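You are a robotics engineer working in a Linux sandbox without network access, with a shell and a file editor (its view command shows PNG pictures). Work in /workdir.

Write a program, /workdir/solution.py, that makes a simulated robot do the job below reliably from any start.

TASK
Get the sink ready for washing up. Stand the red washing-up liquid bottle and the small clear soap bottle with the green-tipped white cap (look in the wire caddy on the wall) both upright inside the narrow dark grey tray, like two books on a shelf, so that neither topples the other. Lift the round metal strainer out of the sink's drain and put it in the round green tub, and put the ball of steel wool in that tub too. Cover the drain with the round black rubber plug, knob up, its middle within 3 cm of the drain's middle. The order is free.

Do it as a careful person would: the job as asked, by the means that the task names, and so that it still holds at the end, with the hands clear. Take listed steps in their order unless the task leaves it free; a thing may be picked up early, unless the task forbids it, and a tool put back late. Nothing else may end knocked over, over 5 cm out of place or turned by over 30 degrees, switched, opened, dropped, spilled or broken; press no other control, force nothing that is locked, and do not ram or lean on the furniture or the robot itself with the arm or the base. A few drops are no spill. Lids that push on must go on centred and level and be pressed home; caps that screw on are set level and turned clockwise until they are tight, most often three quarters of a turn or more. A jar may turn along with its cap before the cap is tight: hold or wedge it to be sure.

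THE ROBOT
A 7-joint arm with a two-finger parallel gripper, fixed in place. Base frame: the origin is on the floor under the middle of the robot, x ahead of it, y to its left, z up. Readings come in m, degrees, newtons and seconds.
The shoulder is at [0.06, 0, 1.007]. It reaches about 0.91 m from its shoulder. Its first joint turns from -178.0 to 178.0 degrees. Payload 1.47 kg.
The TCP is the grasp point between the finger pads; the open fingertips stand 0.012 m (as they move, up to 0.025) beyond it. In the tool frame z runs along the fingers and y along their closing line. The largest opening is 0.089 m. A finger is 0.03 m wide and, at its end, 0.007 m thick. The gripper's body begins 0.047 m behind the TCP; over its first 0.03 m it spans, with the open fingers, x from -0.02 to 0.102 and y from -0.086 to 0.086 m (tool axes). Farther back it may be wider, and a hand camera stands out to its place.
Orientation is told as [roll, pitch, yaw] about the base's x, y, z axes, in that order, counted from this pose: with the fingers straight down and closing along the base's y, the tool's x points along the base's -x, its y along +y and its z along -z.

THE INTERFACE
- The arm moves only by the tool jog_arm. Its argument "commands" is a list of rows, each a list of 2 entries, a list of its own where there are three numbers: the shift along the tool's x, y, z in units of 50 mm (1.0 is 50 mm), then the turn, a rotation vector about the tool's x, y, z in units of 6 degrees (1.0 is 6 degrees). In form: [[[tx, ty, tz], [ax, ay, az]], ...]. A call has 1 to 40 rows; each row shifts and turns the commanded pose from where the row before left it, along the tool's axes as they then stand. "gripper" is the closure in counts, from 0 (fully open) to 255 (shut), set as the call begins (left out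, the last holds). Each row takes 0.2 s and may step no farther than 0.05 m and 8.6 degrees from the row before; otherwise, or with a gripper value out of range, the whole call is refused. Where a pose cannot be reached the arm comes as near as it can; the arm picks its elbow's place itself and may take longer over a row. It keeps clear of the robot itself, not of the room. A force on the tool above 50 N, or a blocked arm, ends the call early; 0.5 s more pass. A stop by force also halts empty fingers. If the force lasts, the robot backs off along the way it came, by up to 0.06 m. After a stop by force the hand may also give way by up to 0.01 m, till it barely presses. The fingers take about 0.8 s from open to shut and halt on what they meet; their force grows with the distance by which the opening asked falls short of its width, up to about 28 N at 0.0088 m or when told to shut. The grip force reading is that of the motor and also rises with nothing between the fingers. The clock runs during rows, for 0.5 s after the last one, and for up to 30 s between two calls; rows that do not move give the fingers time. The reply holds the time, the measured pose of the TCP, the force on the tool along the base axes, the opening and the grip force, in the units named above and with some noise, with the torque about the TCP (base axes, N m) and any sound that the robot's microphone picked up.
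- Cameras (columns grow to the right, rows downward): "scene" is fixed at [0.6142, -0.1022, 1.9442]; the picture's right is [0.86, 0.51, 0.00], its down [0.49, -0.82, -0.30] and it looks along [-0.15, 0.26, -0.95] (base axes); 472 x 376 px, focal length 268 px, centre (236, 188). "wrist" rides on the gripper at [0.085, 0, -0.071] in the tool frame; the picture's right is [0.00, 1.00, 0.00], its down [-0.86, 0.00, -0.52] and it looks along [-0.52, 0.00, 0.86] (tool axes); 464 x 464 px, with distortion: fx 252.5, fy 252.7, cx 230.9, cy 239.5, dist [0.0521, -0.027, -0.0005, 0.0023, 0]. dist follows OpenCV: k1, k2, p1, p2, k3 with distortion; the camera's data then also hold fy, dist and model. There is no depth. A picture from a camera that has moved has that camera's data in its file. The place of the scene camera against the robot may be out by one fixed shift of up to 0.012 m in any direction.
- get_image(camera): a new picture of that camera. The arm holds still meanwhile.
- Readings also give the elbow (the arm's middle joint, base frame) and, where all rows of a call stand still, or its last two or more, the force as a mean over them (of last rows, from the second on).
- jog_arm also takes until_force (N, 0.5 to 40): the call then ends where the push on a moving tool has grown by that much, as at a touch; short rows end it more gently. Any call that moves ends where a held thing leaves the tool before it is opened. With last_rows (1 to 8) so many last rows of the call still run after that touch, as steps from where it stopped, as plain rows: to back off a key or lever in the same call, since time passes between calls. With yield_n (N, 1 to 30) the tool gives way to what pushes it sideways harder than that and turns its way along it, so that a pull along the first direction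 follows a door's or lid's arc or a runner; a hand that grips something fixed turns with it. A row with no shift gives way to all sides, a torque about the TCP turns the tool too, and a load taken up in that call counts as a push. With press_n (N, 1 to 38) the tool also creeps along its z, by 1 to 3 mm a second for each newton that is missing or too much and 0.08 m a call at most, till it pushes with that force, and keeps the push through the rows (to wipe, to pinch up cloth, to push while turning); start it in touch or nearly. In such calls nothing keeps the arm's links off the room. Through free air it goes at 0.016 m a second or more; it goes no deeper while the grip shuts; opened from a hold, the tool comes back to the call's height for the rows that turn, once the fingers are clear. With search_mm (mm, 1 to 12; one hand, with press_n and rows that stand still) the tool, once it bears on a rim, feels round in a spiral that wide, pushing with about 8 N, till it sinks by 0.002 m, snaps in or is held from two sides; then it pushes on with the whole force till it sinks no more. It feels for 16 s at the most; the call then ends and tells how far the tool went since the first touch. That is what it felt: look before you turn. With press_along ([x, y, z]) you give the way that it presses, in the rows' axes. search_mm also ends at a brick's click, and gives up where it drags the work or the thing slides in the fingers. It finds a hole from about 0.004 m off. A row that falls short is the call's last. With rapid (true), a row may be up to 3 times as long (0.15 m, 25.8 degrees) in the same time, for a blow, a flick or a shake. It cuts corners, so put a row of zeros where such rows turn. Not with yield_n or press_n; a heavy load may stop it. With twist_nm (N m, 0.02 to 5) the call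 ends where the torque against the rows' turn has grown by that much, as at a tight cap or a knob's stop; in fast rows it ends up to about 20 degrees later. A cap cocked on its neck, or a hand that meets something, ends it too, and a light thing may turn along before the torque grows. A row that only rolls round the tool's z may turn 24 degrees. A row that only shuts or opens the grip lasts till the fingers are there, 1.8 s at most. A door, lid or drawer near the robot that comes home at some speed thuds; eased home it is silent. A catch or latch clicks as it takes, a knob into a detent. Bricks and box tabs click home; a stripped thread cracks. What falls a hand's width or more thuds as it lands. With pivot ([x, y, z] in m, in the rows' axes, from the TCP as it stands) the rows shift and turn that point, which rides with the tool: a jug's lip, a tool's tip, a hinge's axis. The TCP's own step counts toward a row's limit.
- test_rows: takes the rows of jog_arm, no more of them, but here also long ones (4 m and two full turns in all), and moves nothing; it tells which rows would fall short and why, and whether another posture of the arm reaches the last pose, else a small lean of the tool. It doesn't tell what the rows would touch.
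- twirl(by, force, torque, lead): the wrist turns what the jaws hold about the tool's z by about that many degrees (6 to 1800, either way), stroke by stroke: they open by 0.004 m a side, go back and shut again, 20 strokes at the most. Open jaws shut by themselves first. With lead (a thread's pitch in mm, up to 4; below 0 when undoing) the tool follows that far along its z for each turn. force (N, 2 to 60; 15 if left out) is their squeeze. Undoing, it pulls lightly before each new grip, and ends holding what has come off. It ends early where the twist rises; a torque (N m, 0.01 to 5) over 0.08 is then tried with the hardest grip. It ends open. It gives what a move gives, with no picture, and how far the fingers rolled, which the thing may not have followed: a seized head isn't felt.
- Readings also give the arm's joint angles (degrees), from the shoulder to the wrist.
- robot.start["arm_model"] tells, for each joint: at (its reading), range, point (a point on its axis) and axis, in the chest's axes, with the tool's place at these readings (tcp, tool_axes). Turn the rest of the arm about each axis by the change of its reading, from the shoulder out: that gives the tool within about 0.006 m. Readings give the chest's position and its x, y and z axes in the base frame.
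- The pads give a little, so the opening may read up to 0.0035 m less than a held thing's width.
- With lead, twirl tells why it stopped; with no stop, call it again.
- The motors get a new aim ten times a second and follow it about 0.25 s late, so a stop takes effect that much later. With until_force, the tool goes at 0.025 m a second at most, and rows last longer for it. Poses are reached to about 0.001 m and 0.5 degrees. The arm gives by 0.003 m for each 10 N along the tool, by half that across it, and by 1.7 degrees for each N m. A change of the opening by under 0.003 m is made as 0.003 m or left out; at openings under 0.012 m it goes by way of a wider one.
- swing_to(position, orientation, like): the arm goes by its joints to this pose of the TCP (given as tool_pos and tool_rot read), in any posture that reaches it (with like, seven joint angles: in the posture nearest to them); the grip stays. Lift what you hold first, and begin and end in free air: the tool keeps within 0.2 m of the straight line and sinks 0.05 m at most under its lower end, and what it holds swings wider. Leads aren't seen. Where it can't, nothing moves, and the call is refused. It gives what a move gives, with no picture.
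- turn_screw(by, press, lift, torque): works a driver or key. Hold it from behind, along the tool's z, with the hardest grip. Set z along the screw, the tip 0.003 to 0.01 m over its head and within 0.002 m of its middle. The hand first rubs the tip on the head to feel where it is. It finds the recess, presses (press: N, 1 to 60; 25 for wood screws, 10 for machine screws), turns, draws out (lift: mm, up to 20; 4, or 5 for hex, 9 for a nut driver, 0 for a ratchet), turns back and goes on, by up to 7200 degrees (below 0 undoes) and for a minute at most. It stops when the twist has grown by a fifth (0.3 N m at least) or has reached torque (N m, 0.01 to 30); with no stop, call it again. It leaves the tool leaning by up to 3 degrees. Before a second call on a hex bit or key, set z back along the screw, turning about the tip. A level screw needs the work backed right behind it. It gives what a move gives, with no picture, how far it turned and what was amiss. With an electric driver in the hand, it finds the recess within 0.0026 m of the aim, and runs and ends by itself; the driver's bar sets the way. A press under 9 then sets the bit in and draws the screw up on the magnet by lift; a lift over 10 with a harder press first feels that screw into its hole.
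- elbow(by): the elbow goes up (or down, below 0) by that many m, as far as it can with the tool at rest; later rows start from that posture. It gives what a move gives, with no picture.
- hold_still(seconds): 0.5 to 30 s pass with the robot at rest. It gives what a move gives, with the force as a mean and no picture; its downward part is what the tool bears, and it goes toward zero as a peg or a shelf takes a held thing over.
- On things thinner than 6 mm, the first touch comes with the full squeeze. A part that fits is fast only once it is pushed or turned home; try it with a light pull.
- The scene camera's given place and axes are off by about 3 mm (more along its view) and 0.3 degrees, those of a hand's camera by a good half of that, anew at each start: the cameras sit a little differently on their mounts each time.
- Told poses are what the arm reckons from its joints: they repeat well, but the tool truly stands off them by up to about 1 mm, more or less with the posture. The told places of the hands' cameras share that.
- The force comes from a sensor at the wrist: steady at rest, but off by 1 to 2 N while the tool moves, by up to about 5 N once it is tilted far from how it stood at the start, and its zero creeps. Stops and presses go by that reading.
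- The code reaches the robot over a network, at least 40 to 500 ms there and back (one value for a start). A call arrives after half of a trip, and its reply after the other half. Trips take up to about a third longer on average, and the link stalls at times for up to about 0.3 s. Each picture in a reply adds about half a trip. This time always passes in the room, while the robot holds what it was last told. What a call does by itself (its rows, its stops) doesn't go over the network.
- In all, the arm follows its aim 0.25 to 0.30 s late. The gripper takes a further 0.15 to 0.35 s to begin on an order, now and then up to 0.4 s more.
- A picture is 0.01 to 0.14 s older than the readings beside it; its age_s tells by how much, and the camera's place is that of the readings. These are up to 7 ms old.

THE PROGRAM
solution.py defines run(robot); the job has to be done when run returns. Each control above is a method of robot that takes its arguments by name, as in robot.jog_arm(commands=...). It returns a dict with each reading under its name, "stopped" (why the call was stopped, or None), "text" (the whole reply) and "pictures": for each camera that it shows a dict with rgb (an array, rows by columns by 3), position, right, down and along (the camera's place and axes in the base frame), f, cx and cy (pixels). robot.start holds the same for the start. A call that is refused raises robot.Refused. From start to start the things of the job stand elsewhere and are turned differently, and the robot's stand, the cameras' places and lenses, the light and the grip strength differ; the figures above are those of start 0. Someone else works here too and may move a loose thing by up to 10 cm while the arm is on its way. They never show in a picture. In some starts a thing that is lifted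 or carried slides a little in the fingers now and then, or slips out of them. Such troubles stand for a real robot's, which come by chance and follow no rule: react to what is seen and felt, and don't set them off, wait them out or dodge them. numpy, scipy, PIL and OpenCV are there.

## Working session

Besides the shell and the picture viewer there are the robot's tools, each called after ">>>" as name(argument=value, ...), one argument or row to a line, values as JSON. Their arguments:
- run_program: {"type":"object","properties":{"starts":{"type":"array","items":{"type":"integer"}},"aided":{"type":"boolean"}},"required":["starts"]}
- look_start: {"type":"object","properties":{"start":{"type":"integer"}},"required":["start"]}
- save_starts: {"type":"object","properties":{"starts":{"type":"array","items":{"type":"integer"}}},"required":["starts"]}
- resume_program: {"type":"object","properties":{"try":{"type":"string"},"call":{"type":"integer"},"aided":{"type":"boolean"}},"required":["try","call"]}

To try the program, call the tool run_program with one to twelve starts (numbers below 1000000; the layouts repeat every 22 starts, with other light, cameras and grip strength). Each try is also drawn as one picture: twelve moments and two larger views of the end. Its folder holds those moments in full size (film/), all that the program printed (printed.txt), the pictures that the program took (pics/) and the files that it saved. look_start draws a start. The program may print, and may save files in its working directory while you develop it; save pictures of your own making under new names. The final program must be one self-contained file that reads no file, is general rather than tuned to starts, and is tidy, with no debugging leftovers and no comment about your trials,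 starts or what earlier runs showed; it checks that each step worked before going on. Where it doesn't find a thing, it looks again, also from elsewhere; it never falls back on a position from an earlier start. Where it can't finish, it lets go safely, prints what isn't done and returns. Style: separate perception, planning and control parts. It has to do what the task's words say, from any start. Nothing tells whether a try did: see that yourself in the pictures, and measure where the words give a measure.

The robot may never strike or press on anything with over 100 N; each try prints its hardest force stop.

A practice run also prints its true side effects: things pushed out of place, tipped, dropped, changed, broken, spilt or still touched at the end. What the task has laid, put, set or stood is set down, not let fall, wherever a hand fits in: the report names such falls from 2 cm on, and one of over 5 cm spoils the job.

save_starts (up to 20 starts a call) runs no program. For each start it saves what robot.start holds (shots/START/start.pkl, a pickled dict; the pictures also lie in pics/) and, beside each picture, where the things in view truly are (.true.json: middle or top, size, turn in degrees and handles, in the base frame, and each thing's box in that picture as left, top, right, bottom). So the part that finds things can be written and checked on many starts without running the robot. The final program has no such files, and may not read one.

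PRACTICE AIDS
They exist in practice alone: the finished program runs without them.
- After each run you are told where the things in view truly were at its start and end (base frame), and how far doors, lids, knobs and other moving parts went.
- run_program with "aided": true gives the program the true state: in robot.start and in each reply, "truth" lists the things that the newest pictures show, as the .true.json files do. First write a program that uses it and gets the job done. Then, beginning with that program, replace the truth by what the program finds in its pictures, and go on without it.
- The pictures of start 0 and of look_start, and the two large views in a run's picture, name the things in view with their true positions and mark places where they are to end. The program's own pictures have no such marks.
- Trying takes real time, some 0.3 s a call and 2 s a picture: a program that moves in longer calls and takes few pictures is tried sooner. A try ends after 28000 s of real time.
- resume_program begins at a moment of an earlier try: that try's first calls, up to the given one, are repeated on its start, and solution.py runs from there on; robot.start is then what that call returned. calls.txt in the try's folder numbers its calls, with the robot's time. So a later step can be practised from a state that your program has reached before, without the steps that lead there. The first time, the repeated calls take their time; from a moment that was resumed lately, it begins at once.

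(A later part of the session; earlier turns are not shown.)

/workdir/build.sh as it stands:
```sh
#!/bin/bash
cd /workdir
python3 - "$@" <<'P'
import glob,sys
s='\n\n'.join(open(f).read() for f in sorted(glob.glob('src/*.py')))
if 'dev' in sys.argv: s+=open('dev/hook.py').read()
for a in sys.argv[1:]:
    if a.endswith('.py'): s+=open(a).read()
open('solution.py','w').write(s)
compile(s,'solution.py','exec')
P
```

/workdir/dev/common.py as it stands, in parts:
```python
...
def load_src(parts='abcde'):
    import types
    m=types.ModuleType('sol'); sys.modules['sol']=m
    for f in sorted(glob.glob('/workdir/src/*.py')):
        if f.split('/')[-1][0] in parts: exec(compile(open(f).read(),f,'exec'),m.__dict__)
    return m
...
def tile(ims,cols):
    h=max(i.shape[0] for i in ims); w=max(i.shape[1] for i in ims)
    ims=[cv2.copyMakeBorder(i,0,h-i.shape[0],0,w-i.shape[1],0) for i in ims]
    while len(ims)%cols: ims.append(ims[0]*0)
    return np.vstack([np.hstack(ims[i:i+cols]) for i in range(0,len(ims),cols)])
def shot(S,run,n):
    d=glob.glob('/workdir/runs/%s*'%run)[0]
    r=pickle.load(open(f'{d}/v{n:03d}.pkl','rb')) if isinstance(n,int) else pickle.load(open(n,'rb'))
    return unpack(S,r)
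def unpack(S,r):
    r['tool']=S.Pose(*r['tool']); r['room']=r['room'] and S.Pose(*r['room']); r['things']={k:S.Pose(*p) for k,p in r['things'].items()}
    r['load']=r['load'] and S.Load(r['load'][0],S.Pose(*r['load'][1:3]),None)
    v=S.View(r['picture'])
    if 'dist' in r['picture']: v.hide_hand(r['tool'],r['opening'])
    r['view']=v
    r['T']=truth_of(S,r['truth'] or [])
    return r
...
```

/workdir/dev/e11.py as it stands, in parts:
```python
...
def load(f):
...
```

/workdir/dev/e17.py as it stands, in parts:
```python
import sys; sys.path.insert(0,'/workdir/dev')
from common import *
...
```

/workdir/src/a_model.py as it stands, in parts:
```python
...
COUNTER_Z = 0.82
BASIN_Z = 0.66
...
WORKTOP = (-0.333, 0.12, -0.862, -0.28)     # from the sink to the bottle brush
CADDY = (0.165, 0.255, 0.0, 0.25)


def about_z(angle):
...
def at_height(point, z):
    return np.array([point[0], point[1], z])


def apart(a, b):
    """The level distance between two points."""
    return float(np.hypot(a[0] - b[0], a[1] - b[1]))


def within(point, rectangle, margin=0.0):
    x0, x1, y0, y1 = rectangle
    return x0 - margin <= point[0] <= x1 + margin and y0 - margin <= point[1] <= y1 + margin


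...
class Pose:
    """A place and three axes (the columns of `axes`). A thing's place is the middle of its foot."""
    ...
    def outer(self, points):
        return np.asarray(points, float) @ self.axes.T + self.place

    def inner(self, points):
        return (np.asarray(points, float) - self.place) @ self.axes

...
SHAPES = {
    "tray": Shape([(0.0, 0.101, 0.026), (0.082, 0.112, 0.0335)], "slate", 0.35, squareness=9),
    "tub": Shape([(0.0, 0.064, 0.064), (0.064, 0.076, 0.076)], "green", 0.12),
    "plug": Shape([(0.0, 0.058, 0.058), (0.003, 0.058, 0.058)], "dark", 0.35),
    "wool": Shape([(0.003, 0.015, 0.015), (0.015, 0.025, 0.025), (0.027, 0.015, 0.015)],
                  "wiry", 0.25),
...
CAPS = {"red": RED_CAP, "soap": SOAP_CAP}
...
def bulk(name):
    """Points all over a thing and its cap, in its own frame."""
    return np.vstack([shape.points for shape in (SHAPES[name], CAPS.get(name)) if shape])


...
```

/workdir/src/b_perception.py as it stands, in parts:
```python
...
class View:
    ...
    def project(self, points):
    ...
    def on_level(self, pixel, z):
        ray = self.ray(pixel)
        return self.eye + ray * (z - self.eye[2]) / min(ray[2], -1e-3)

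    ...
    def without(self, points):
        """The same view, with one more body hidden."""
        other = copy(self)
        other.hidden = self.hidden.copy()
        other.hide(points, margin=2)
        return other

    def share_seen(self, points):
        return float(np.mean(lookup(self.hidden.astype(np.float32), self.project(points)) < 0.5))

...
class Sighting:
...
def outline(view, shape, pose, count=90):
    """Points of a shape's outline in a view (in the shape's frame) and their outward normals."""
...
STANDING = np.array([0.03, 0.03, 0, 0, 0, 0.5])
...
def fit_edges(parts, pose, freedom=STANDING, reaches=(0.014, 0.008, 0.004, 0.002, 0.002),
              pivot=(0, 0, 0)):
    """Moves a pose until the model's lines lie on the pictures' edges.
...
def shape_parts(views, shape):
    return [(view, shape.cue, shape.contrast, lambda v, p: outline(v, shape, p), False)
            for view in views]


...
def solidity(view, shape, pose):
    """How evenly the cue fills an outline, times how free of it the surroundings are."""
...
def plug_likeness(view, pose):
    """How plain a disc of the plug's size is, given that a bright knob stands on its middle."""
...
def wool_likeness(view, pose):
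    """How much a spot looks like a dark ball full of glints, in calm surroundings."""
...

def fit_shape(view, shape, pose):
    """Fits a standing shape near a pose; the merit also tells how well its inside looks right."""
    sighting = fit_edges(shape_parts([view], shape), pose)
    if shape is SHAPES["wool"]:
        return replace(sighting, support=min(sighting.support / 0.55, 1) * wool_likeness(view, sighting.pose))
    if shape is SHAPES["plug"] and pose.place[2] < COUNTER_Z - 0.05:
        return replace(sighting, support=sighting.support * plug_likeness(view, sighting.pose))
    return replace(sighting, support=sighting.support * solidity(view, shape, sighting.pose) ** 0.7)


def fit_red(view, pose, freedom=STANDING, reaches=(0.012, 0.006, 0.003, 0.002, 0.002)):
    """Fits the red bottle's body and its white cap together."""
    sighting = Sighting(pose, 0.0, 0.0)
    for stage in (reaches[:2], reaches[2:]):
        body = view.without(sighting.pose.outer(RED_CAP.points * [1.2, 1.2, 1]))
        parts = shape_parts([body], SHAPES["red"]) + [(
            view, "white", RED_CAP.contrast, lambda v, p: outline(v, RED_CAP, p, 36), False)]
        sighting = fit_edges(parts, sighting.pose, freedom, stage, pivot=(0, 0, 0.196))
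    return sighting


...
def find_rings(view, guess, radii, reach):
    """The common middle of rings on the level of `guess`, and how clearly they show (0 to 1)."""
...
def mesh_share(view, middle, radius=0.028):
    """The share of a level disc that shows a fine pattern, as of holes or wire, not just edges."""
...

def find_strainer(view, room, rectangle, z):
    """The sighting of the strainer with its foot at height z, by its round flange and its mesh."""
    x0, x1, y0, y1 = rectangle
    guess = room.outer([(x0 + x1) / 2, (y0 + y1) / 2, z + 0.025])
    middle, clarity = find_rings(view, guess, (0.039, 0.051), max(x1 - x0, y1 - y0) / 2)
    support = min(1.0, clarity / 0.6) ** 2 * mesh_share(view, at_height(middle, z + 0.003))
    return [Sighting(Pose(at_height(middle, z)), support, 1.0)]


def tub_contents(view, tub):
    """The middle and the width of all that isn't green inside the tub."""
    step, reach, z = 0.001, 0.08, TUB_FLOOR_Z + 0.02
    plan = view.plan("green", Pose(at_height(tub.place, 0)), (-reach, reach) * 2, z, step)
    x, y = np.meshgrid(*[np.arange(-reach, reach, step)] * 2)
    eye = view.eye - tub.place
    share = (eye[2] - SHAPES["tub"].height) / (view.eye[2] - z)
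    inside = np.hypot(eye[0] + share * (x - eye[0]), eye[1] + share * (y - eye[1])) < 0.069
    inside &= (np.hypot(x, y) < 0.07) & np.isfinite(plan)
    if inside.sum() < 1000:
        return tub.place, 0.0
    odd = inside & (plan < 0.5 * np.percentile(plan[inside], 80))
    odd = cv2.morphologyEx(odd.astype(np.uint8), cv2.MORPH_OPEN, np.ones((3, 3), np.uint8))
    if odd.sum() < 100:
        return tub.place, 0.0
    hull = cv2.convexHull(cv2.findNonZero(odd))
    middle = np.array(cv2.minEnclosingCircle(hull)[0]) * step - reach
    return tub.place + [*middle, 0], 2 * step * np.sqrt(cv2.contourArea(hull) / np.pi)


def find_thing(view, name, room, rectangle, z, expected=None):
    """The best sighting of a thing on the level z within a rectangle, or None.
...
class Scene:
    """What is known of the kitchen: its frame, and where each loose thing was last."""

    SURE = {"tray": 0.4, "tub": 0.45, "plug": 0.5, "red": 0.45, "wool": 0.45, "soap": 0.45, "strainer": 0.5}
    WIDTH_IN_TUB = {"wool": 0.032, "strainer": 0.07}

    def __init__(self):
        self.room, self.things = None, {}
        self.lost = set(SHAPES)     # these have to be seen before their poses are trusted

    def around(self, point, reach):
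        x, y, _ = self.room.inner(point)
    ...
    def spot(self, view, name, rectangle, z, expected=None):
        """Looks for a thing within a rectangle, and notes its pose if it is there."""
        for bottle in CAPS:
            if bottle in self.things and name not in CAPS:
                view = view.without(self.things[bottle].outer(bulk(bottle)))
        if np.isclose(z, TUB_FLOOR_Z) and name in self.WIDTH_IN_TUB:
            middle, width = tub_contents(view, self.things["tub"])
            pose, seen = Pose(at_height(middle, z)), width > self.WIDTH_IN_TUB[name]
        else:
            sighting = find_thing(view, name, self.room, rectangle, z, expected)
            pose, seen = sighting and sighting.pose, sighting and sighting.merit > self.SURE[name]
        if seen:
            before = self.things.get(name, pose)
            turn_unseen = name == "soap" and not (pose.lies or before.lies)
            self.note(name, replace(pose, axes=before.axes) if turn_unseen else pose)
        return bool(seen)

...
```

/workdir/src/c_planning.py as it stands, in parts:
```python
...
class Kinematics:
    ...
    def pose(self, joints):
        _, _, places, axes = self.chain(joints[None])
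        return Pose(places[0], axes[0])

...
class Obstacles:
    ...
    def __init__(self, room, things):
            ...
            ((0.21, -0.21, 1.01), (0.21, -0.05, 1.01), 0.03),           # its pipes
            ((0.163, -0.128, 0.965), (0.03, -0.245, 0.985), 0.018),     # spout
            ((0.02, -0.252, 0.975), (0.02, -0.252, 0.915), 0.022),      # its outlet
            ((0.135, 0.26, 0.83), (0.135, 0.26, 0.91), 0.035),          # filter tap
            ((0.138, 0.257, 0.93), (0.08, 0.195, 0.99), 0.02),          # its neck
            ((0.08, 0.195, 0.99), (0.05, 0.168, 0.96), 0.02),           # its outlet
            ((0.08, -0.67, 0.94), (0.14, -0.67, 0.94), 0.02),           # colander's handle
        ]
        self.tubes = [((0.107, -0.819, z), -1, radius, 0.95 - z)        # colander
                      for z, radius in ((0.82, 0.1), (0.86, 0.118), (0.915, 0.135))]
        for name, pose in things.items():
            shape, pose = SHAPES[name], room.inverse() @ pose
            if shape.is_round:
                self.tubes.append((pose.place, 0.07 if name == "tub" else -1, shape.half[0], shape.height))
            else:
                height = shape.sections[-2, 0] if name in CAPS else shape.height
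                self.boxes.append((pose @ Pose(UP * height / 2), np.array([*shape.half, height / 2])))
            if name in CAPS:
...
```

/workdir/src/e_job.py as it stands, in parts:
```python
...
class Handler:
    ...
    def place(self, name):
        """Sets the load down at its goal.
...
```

```bash
cd /workdir; cp -r src src_before_float; python3 - <<'E'
import re
p='src/b_perception.py'; s=open(p).read()
old=s[s.index('def fit_shape('):s.index('def fit_red(')]
new='''def fit_shape(view, shape, pose):
    """Fits a standing shape near a pose; the merit also tells how well its inside looks right.

    The height floats during the fit, as the camera may be a little nearer or farther than told.
    """
    fit = fit_edges(shape_parts([view], shape), pose, STANDING + [0, 0, 0.005, 0, 0, 0])
    if shape is SHAPES["wool"]:
        support = min(fit.support / 0.55, 1) * wool_likeness(view, fit.pose)
    elif shape is SHAPES["plug"] and pose.place[2] < COUNTER_Z - 0.05:
        support = fit.support * plug_likeness(view, fit.pose)
    else:
        support = fit.support * solidity(view, shape, fit.pose) ** 0.7
    return Sighting(Pose(at_height(fit.pose.place, pose.place[2]), fit.pose.axes), support, fit.visible)


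'''
s=s.replace(old,new)
old=s[s.index('def find_strainer('):s.index('def tub_contents(')]
new='''def find_strainer(view, room, rectangle, z):
    """Sightings of the strainer with its foot at height z, by its round flange and its mesh."""
    corner, size = np.array(rectangle[::2]), np.subtract(rectangle[1::2], rectangle[::2])
    counts = np.ceil(size / 0.07).astype(int)
    sightings = []
    for patch in np.ndindex(*counts):
        guess = room.outer([*(corner + np.add(patch, 0.5) * size / counts), z + 0.025])
        middle, clarity = find_rings(view, guess, (0.039, 0.051), max(size / counts) / 2)
        support = min(1.0, clarity / 0.6) ** 2 * mesh_share(view, at_height(middle, z + 0.003))
        if apart(room.inner(middle), COLANDER) > 0.16:
            sightings.append(Sighting(Pose(at_height(middle, z)), support, 1.0))
    return sightings


'''
s=s.replace(old,new)
s=s.replace('"tray": 0.4, "tub": 0.45, "plug": 0.5,','"tray": 0.38, "tub": 0.33, "plug": 0.45,')
open(p,'w').write(s)
p='src/a_model.py'; s=open(p).read()
s=s.replace('CADDY = (0.165, 0.255, 0.0, 0.25)\n','CADDY = (0.165, 0.255, 0.0, 0.25)\nCOLANDER = (0.107, -0.819)                  # its middle\n')
open(p,'w').write(s)
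p='src/c_planning.py'; s=open(p).read()
s=s.replace('''        self.tubes = [((0.107, -0.819, z), -1, radius, 0.95 - z)        # colander
''','''        self.tubes = [((*COLANDER, z), -1, radius, 0.95 - z)
''')
open(p,'w').write(s)
E
cat > dev/e18.py <<'E'
import sys; sys.path.insert(0,'/workdir/dev')
from common import *
from multiprocessing import Pool
S=load_src('abc')
files=sorted(glob.glob('/workdir/runs/016_start28/v*.pkl')+glob.glob('/workdir/runs/012_start28/v*.pkl')+glob.glob('/workdir/runs/020_start1[456]/v0[0-4]*.pkl')+glob.glob('/workdir/runs/018_start2/v*.pkl')[::4]+glob.glob('/workdir/runs/011*/v00[127].pkl'))
def job(f):
    r=pickle.load(open(f,'rb'))
    if not r['truth'] or 'dist' not in r['picture'] or r['load']: return []
    r=unpack(S,r); v=r['view']; out=[]
    if not r['room']: return []
    for b in S.CAPS:
        if b in r['things']: v=v.without(r['things'][b].outer(S.bulk(b)))
    id=f.split('/')[-2].replace('_start','_')+':'+f[-7:-4]; T=r['T'].get('strainer')
    for z in (0.82,0.66):
        p=v.on_level((232,200),z); c=r['room'].inner(p)
        if z==0.66 and not S.within(c,S.BASIN): continue
        if z==0.82 and not S.within(c,S.WORKTOP): continue
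        rect=S.BASIN_FLOOR if z==0.66 else (c[0]-0.15,c[0]+0.15,c[1]-0.15,c[1]+0.15)
        t0=time.process_time(); s=S.find_thing(v,'strainer',r['room'],rect,z); t0=time.process_time()-t0
        if s is None: continue
        there=bool(T) and abs(T.place[2]-z)<0.003 and S.within(r['room'].inner(T.place),rect) and v.share_seen(T.outer(S.SHAPES['strainer'].points))>0.6
        out.append((there,id,r['tag'][-10:],z,round(s.merit,2),round(S.apart(s.pose.place,T.place)*1000,1) if T else -1,round(T.place[2],3) if T else 0,round(t0,1)))
    return out
with Pool(2) as P: R=sum(P.map(job,files,chunksize=5),[])
print(len(R))
for r in sorted([r for r in R if r[0]],key=lambda r:r[4])[:25]: print(r)
print(len([r for r in R if r[0]]))
for r in sorted([r for r in R if not r[0]],key=lambda r:-r[4])[:25]: print(r)
E
time OMP_NUM_THREADS=1 python3 dev/e18.py 2>&1 | tail -60
```

```text
344
(True, '016_28:054', 'e_in/is_at', 0.82, 0.38, 7.0, np.float64(0.82), 0.2)
(True, '016_28:076', 'e_in/is_at', 0.82, 0.39, 6.3, np.float64(0.82), 0.2)
(True, '016_28:100', 'e_in/is_at', 0.82, 0.41, 6.4, np.float64(0.82), 0.2)
(True, '016_28:070', 'e_in/is_at', 0.82, 0.45, 4.3, np.float64(0.82), 0.2)
(True, '016_28:092', 'e_in/is_at', 0.82, 0.53, 5.6, np.float64(0.82), 0.2)
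(True, '016_28:094', 'e_in/is_at', 0.82, 0.54, 6.0, np.float64(0.82), 0.2)
(True, '016_28:099', 'e_in/is_at', 0.82, 0.54, 5.5, np.float64(0.82), 0.2)
(True, '016_28:040', 'e_in/is_at', 0.82, 0.55, 5.8, np.float64(0.82), 0.2)
(True, '016_28:097', 'e_in/is_at', 0.82, 0.57, 5.1, np.float64(0.82), 0.2)
(True, '016_28:056', 'e_in/is_at', 0.82, 0.59, 5.4, np.float64(0.82), 0.2)
(True, '016_28:075', 'e_in/is_at', 0.82, 0.59, 5.4, np.float64(0.82), 0.2)
(True, '016_28:072', 'e_in/is_at', 0.82, 0.6, 4.7, np.float64(0.82), 0.2)
(True, '016_28:078', 'e_in/is_at', 0.82, 0.62, 4.3, np.float64(0.82), 0.2)
(True, '020_16:030', 'e_in/is_at', 0.82, 0.62, 1.2, np.float64(0.82), 0.2)
(True, '016_28:103', 'e_in/is_at', 0.82, 0.63, 4.6, np.float64(0.82), 0.2)
(True, '016_28:041', 'e_in/is_at', 0.82, 0.69, 5.4, np.float64(0.82), 0.2)
(True, '016_28:038', 'nd/release', 0.82, 0.71, 8.2, np.float64(0.82), 0.2)
(True, '016_28:104', 'e_in/is_at', 0.82, 0.74, 4.9, np.float64(0.82), 0.2)
(True, '020_16:031', 'e_in/is_at', 0.82, 0.77, 1.6, np.float64(0.82), 0.2)
(True, '020_15:037', 'search', 0.66, 0.79, 3.8, np.float64(0.659), 0.3)
(True, '016_28:068', 'nd/release', 0.82, 0.8, 4.4, np.float64(0.82), 0.2)
(True, '020_16:028', 'nd/release', 0.82, 0.88, 2.2, np.float64(0.82), 0.2)
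(True, '020_15:042', 'search', 0.66, 0.92, 2.5, np.float64(0.659), 0.4)
(True, '016_28:053', 'survey', 0.82, 0.98, 4.2, np.float64(0.82), 0.2)
(True, '020_15:030', 'search', 0.66, 0.98, 2.4, np.float64(0.659), 0.3)
46
(np.False_, '012_28:021', 'search', 0.66, 1.0, 22.4, np.float64(0.616), 0.4)
(np.False_, '012_28:037', 'search', 0.66, 1.0, 22.4, np.float64(0.616), 0.4)
(np.False_, '016_28:026', 'e_in/is_at', 0.66, 1.0, 6.8, np.float64(0.616), 0.4)
(np.False_, '016_28:027', 'e_in/is_at', 0.66, 1.0, 9.3, np.float64(0.616), 0.4)
(np.False_, '020_15:002', 'nd_kitchen', 0.66, 1.0, 4.6, np.float64(0.616), 0.4)
(np.False_, '012_28:026', 'search', 0.66, 0.99, 22.9, np.float64(0.616), 0.4)
(np.False_, '012_28:044', 'search', 0.66, 0.99, 9.5, np.float64(0.616), 0.4)
(np.False_, '012_28:053', 'search', 0.66, 0.99, 22.0, np.float64(0.616), 0.4)
(np.False_, '012_28:069', 'search', 0.66, 0.99, 22.0, np.float64(0.616), 0.4)
(np.False_, '012_28:085', 'search', 0.66, 0.99, 22.1, np.float64(0.616), 0.4)
(np.False_, '012_28:090', 'search', 0.66, 0.99, 22.4, np.float64(0.616), 0.3)
(np.False_, '012_28:107', 'e_in/is_at', 0.66, 0.99, 10.4, np.float64(0.616), 0.4)
(np.False_, '020_14:026', 'e_in/is_at', 0.66, 0.99, 16.5, np.float64(0.616), 0.3)
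(np.False_, '020_16:026', 'e_in/is_at', 0.66, 0.99, 15.0, np.float64(0.616), 0.4)
(np.False_, '020_16:027', 'e_in/is_at', 0.66, 0.99, 19.7, np.float64(0.616), 0.3)
(np.False_, '012_28:012', 'search', 0.66, 0.98, 9.8, np.float64(0.616), 0.4)
(np.False_, '012_28:022', 'search', 0.66, 0.98, 13.5, np.float64(0.616), 0.4)
(np.False_, '012_28:038', 'search', 0.66, 0.98, 13.8, np.float64(0.616), 0.4)
(np.False_, '012_28:042', 'search', 0.66, 0.98, 22.9, np.float64(0.616), 0.4)
(np.False_, '012_28:054', 'search', 0.66, 0.98, 13.1, np.float64(0.616), 0.4)
(np.False_, '012_28:058', 'search', 0.66, 0.98, 23.0, np.float64(0.616), 0.3)
(np.False_, '012_28:070', 'search', 0.66, 0.98, 13.8, np.float64(0.616), 0.4)
(np.False_, '012_28:074', 'search', 0.66, 0.98, 22.9, np.float64(0.616), 0.4)
(np.False_, '012_28:076', 'search', 0.66, 0.98, 9.5, np.float64(0.616), 0.4)
(np.False_, '012_28:086', 'search', 0.66, 0.98, 14.2, np.float64(0.616), 0.4)
real	0m47.308s
user	1m25.095s
sys	0m7.501s
```

```bash
cd /workdir; python3 - <<'E'
p='src/b_perception.py'; s=open(p).read()
s=s.replace('''        if apart(room.inner(middle), COLANDER) > 0.16:
''','''        if apart(room.inner(middle), COLANDER) > 0.16 and (z < BASIN_Z or apart(middle, room.place) > 0.03):
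''')
open(p,'w').write(s)
E
sed -i 's/\[:25\]: print(r)/[:12]: print(r)/' dev/e18.py; time OMP_NUM_THREADS=1 python3 dev/e18.py 2>&1 | tail -13
```

```text
46
(np.False_, '018_2:135', 'search', 0.82, 0.8, 372.5, np.float64(0.616), 0.3)
(np.False_, '018_2:351', '_in/search', 0.82, 0.76, 374.8, np.float64(0.616), 0.3)
(np.False_, '018_2:342', '_in/search', 0.82, 0.73, 375.6, np.float64(0.616), 0.3)
(False, '016_28:115', 'nd/release', 0.82, 0.7, 7.6, np.float64(0.82), 0.3)
(np.False_, '020_16:040', 'inspect', 0.82, 0.7, 10.3, np.float64(0.807), 0.3)
(np.False_, '020_14:040', 'inspect', 0.82, 0.69, 6.6, np.float64(0.803), 0.3)
(False, '016_28:057', 'e_in/is_at', 0.82, 0.68, 6.2, np.float64(0.82), 0.3)
(False, '016_28:079', 'e_in/is_at', 0.82, 0.68, 5.9, np.float64(0.82), 0.3)
(False, '016_28:052', 'nd/release', 0.82, 0.66, 7.4, np.float64(0.82), 0.3)
(np.False_, '020_14:035', 'survey', 0.82, 0.64, 9.7, np.float64(0.803), 0.3)
(False, '016_28:090', 'nd/release', 0.82, 0.61, 8.3, np.float64(0.82), 0.3)
(np.False_, '018_2:162', 'search', 0.82, 0.61, 793.5, np.float64(0.616), 0.3)
real	1m1.885s
user	1m50.954s
sys	0m9.489s
```

```bash
cd /workdir; cat > dev/e19.py <<'E'
import sys; sys.path.insert(0,'/workdir/dev')
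from common import *
S=load_src('abc'); ims=[]
for run,n in (('018_start2',135),('018_start2',162),('020_start14',40)):
    r=shot(S,run,n); v=r['view']; sh=S.SHAPES['strainer']
    c=r['room'].inner(v.on_level((232,200),0.82))
    for b in S.CAPS:
        if b in r['things']: v=v.without(r['things'][b].outer(S.bulk(b)))
    s=S.find_thing(v,'strainer',r['room'],(c[0]-0.15,c[0]+0.15,c[1]-0.15,c[1]+0.15),0.82); p=s.pose; print(r['room'].inner(p.place),s.merit)
    im=cv2.resize(r['picture']['rgb'][:,:,::-1].copy(),None,fx=1.15,fy=1.15,interpolation=cv2.INTER_CUBIC)
    for q in v.project(p.outer(S.outline(v,sh,p)[0])): cv2.circle(im,tuple(np.round((q+.5)*1.15-.5).astype(int)),0,(0,0,255),2)
    ims.append(im)
cv2.imwrite('view/a.png',tile(ims,3))
E
python3 dev/e19.py
```

```text
[-0.0702 -0.3632  0.82  ] 0.8006310214017621
[-0.2265 -0.758   0.82  ] 0.6116266169973414
[-0.2899 -0.7056  0.82  ] 0.6944560188328385
```

View /workdir/view/a.png

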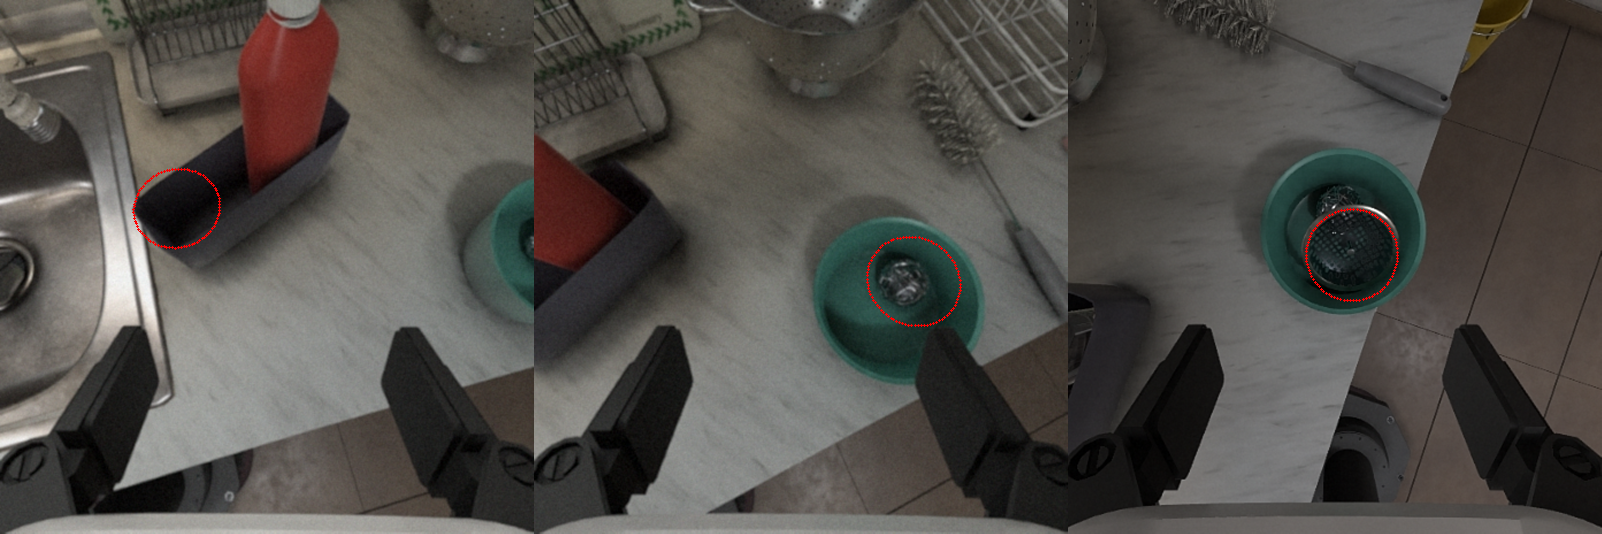

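```bash
cd /workdir; python3 - <<'E'
p='src/b_perception.py'; s=open(p).read()
s=s.replace('''        for bottle in CAPS:
            if bottle in self.things and name not in CAPS:
                view = view.without(self.things[bottle].outer(bulk(bottle)))
''','''        confusing = () if name in CAPS else SHAPES if name == "strainer" and np.isclose(z, COUNTER_Z) else CAPS
        for other in set(confusing) & set(self.things) - {name}:
            view = view.without(self.things[other].outer(bulk(other)))
''')
open(p,'w').write(s)
p='dev/e18.py'; s=open(p).read()
s=s.replace("        t0=time.process_time(); s=S.find_thing(v,","        w=v\n        for b in r['things']:\n            if z==0.82 and b!='strainer': w=w.without(r['things'][b].outer(S.bulk(b)))\n        t0=time.process_time(); s=S.find_thing(w,")
s=s.replace("if not r[0]]","if not r[0] and (r[5]>15 or r[5]<0)]")
open(p,'w').write(s)
E
time OMP_NUM_THREADS=1 python3 dev/e18.py 2>&1 | tail -26
```

```text
344
(True, '016_28:054', 'e_in/is_at', 0.82, 0.38, 7.0, np.float64(0.82), 0.3)
(True, '016_28:076', 'e_in/is_at', 0.82, 0.39, 6.3, np.float64(0.82), 0.3)
(True, '016_28:100', 'e_in/is_at', 0.82, 0.41, 6.4, np.float64(0.82), 0.3)
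(True, '016_28:070', 'e_in/is_at', 0.82, 0.45, 4.3, np.float64(0.82), 0.3)
(True, '020_16:030', 'e_in/is_at', 0.82, 0.46, 1.4, np.float64(0.82), 0.3)
(True, '016_28:092', 'e_in/is_at', 0.82, 0.53, 5.6, np.float64(0.82), 0.3)
(True, '016_28:094', 'e_in/is_at', 0.82, 0.54, 6.0, np.float64(0.82), 0.3)
(True, '016_28:099', 'e_in/is_at', 0.82, 0.54, 5.5, np.float64(0.82), 0.3)
(True, '020_16:031', 'e_in/is_at', 0.82, 0.54, 2.8, np.float64(0.82), 0.3)
(True, '016_28:040', 'e_in/is_at', 0.82, 0.55, 5.8, np.float64(0.82), 0.3)
(True, '016_28:097', 'e_in/is_at', 0.82, 0.57, 5.1, np.float64(0.82), 0.3)
(True, '016_28:056', 'e_in/is_at', 0.82, 0.59, 5.4, np.float64(0.82), 0.3)
46
(np.False_, '018_2:129', 'search', 0.66, 0.49, 160.2, np.float64(0.616), 0.5)
(np.False_, '018_2:142', 'search', 0.66, 0.48, 161.0, np.float64(0.616), 0.5)
(np.False_, '018_2:100', '_in/search', 0.66, 0.45, 202.8, np.float64(0.616), 0.5)
(np.False_, '018_2:235', '_in/search', 0.66, 0.44, 217.5, np.float64(0.616), 0.5)
(np.False_, '018_2:019', 'e_in/is_at', 0.66, 0.43, 146.9, np.float64(0.616), 0.5)
(np.False_, '018_2:156', 'search', 0.66, 0.42, 217.6, np.float64(0.616), 0.5)
(np.False_, '018_2:224', '_in/search', 0.66, 0.41, 142.1, np.float64(0.616), 0.5)
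(np.False_, '018_2:088', '_in/search', 0.66, 0.4, 217.1, np.float64(0.616), 0.5)
(np.False_, '018_2:164', 'search', 0.66, 0.38, 207.5, np.float64(0.616), 0.5)
(np.False_, '018_2:202', '_in/search', 0.66, 0.38, 142.2, np.float64(0.616), 0.5)
(np.False_, '018_2:308', '_in/search', 0.66, 0.38, 217.9, np.float64(0.616), 0.5)
(np.False_, '018_2:321', '_in/search', 0.66, 0.38, 143.0, np.float64(0.616), 0.5)
real	1m13.115s
user	1m56.411s
sys	0m10.300s
```

```bash
cd /workdir; python3 - <<'E'
p='src/b_perception.py'; s=open(p).read()
s=s.replace('''    sightings = []
    for patch in np.ndindex(*counts):''','''    plain = 0.5 if counts.max() == 1 else 0.62      # a wide search meets more look-alikes
    sightings = []
    for patch in np.ndindex(*counts):''')
s=s.replace("min(1.0, clarity / 0.6) ** 2","min(1.0, clarity / plain) ** 2")
open(p,'w').write(s)
E
cat > dev/drop_plan.txt <<'E'
{15:('strainer',3,0.6),18:('plug',3,0.5),21:('plug',2,0.9),23:('strainer',3,0.9),24:('plug',3,0.85),25:('strainer',3,0.3),26:('wool',2,0.1),27:('plug',1,1.0)}
E
./build.sh dev dev/x_drop.py; grep -c . runs/020_start0/log.txt; sed -n '/DROP/,$p' runs/020_start0/log.txt | grep -v -e pic -e find | cut -c1-140 | head -60
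```

```text
286
  96.1 DROP soap [0.13  0.055 1.133]
 101.1    jog_arm [0.439, 0.5883, 1.1341] w 0.0 F [-0.3, 0.5, -0.1]  
 103.7    REST soap [0.417, 0.472, 0.668] tilt 112
 112.2 order soap red strainer plug 1 cpu 0.9
 129.4     turned sup 0.61 vis 0.79
 129.4 soap True err -10.7 -6.2 8.9 yaw 8.7 truetilt 112 tilt 127
 129.4 searched soap
 141.5 grasp soap az 12 lean 20 err -16.2 -6.2 6.8 yaw 10.3 truetilt 112
 148.2    TRUTH soap [0.417, 0.472, 0.668] -> [0.409, 0.477, 0.668] yaw 138.0 146.0 tilt 108
 148.2    jog_arm [0.404, 0.4705, 0.6917] w 0.0659 F [0.1, -0.4, 2.2]  
 150.8 SETBACK in placing the soap can't be set down
 150.8 ASIDE [-0.125  0.063  0.681] lies True az 90 lean 17
 156.0    jog_arm [0.2797, 0.386, 0.7199] w 0.0655 F [-0.5, 0.1, 0.2]  stopped in row 5: TOUCH's li
 156.0 lowered True 28.9 mm
 158.2    REST soap [0.294, 0.382, 0.681] tilt 91
 167.4 order soap red strainer plug 1 cpu 0.7
 178.9     turned sup 0.75 vis 0.83
 178.9 soap True err -0.3 -2.1 -11.5 yaw -1.0 truetilt 91 tilt 89
 178.9 searched soap
 203.4     turned sup 0.76 vis 0.83
 203.4 soap True err 0.3 -2.6 -7.9 yaw -1.4 truetilt 91 tilt 94
 203.4 searched soap
 227.2     turned sup 0.77 vis 0.82
 227.2 soap True err -0.7 -1.9 -11.5 yaw -0.9 truetilt 91 tilt 87
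 227.2 searched soap
 251.8     turned sup 0.74 vis 0.83
 251.8 soap True err -0.3 -2.2 -11.2 yaw -1.1 truetilt 91 tilt 90
 251.8 searched soap
 275.4     turned sup 0.75 vis 0.82
 275.4 soap True err 0.2 -2.8 -7.6 yaw -1.4 truetilt 91 tilt 94
 275.4 searched soap
 288.8 grasp soap az -93 lean 20 err -1.7 2.0 -7.2 yaw -0.5 truetilt 91
 295.5    jog_arm [0.2874, 0.3899, 0.6852] w 0.0684 F [1.5, 1.4, 2.1]  
 298.1 ASIDE [-0.193 -0.362  0.82 ] lies False az 32 lean 74
 312.3    jog_arm [0.5035, 0.055, 0.8635] w 0.0684 F [-0.4, 0.3, 0.2]  stopped in row 11: TOUCH's l
 312.3 lowered True 0.5 mm
 314.4    REST soap [0.505, 0.061, 0.871] tilt 0
 323.3 order soap red strainer plug -1 cpu 0.9
 337.8 soap True err -0.0 3.1 0.5 yaw -7.0 tilt 0
 337.8 searched soap
 345.7 grasp soap az -17 lean 37 err 0.3 1.8 0.5 yaw -7.0
 352.5    jog_arm [0.5, 0.0592, 0.938] w 0.0317 F [0.0, 0.0, 0.2]  
 359.3 lined soap az -47 lean 37 held err 1.3 0.8 0.7 yaw -6.6 tilt 0.3
 371.2    jog_arm [0.6695, 0.0111, 0.9418] w 0.0317 F [0.0, 0.1, 0.4]  stopped in row 11: TOUCH's l
 371.2 lowered True -0.2 mm
 373.4    REST soap [0.675, 0.011, 0.875] tilt 0
 375.6 placed soap cpu 0.4
 379.6 order red strainer plug 1 cpu 0.0
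 387.3 grasp red az -81 lean 25 err 0.9 -0.0 0.5 yaw -5.0
 394.4    jog_arm [0.5948, -0.156, 1.0374] w 0.0302 F [-0.1, 0.2, 0.0]  
 402.6 lined red az -5 lean 25 held err 0.1 2.3 0.6 yaw -4.8 tilt 0.1
 414.3    jog_arm [0.6185, 0.0923, 1.0413] w 0.0302 F [-0.4, 0.3, 0.6]  stopped in row 11: TOUCH's l
 414.3 lowered True -0.1 mm
 416.7    REST red [0.621, 0.093, 0.925] tilt 0
 418.8 placed red cpu 0.7
 423.2 order strainer plug 1 cpu 0.0
 432.9 grasp strainer az 9 lean 10 err -2.0 3.5 0.0
 439.6    jog_arm [0.3857, 0.4559, 0.648] w 0.0076 F [2.5, 0.5, 0.9]  
 450.6 lined strainer az -60 lean 10 held err 0.3 0.5 -0.6 truetilt 2 tilt 0.0
 455.2    jog_arm [0.7565, -0.1802, 0.8836] w 0.0076 F [0.0, 0.5, -0.9]  stopped in row 15: TOUCH's l
```

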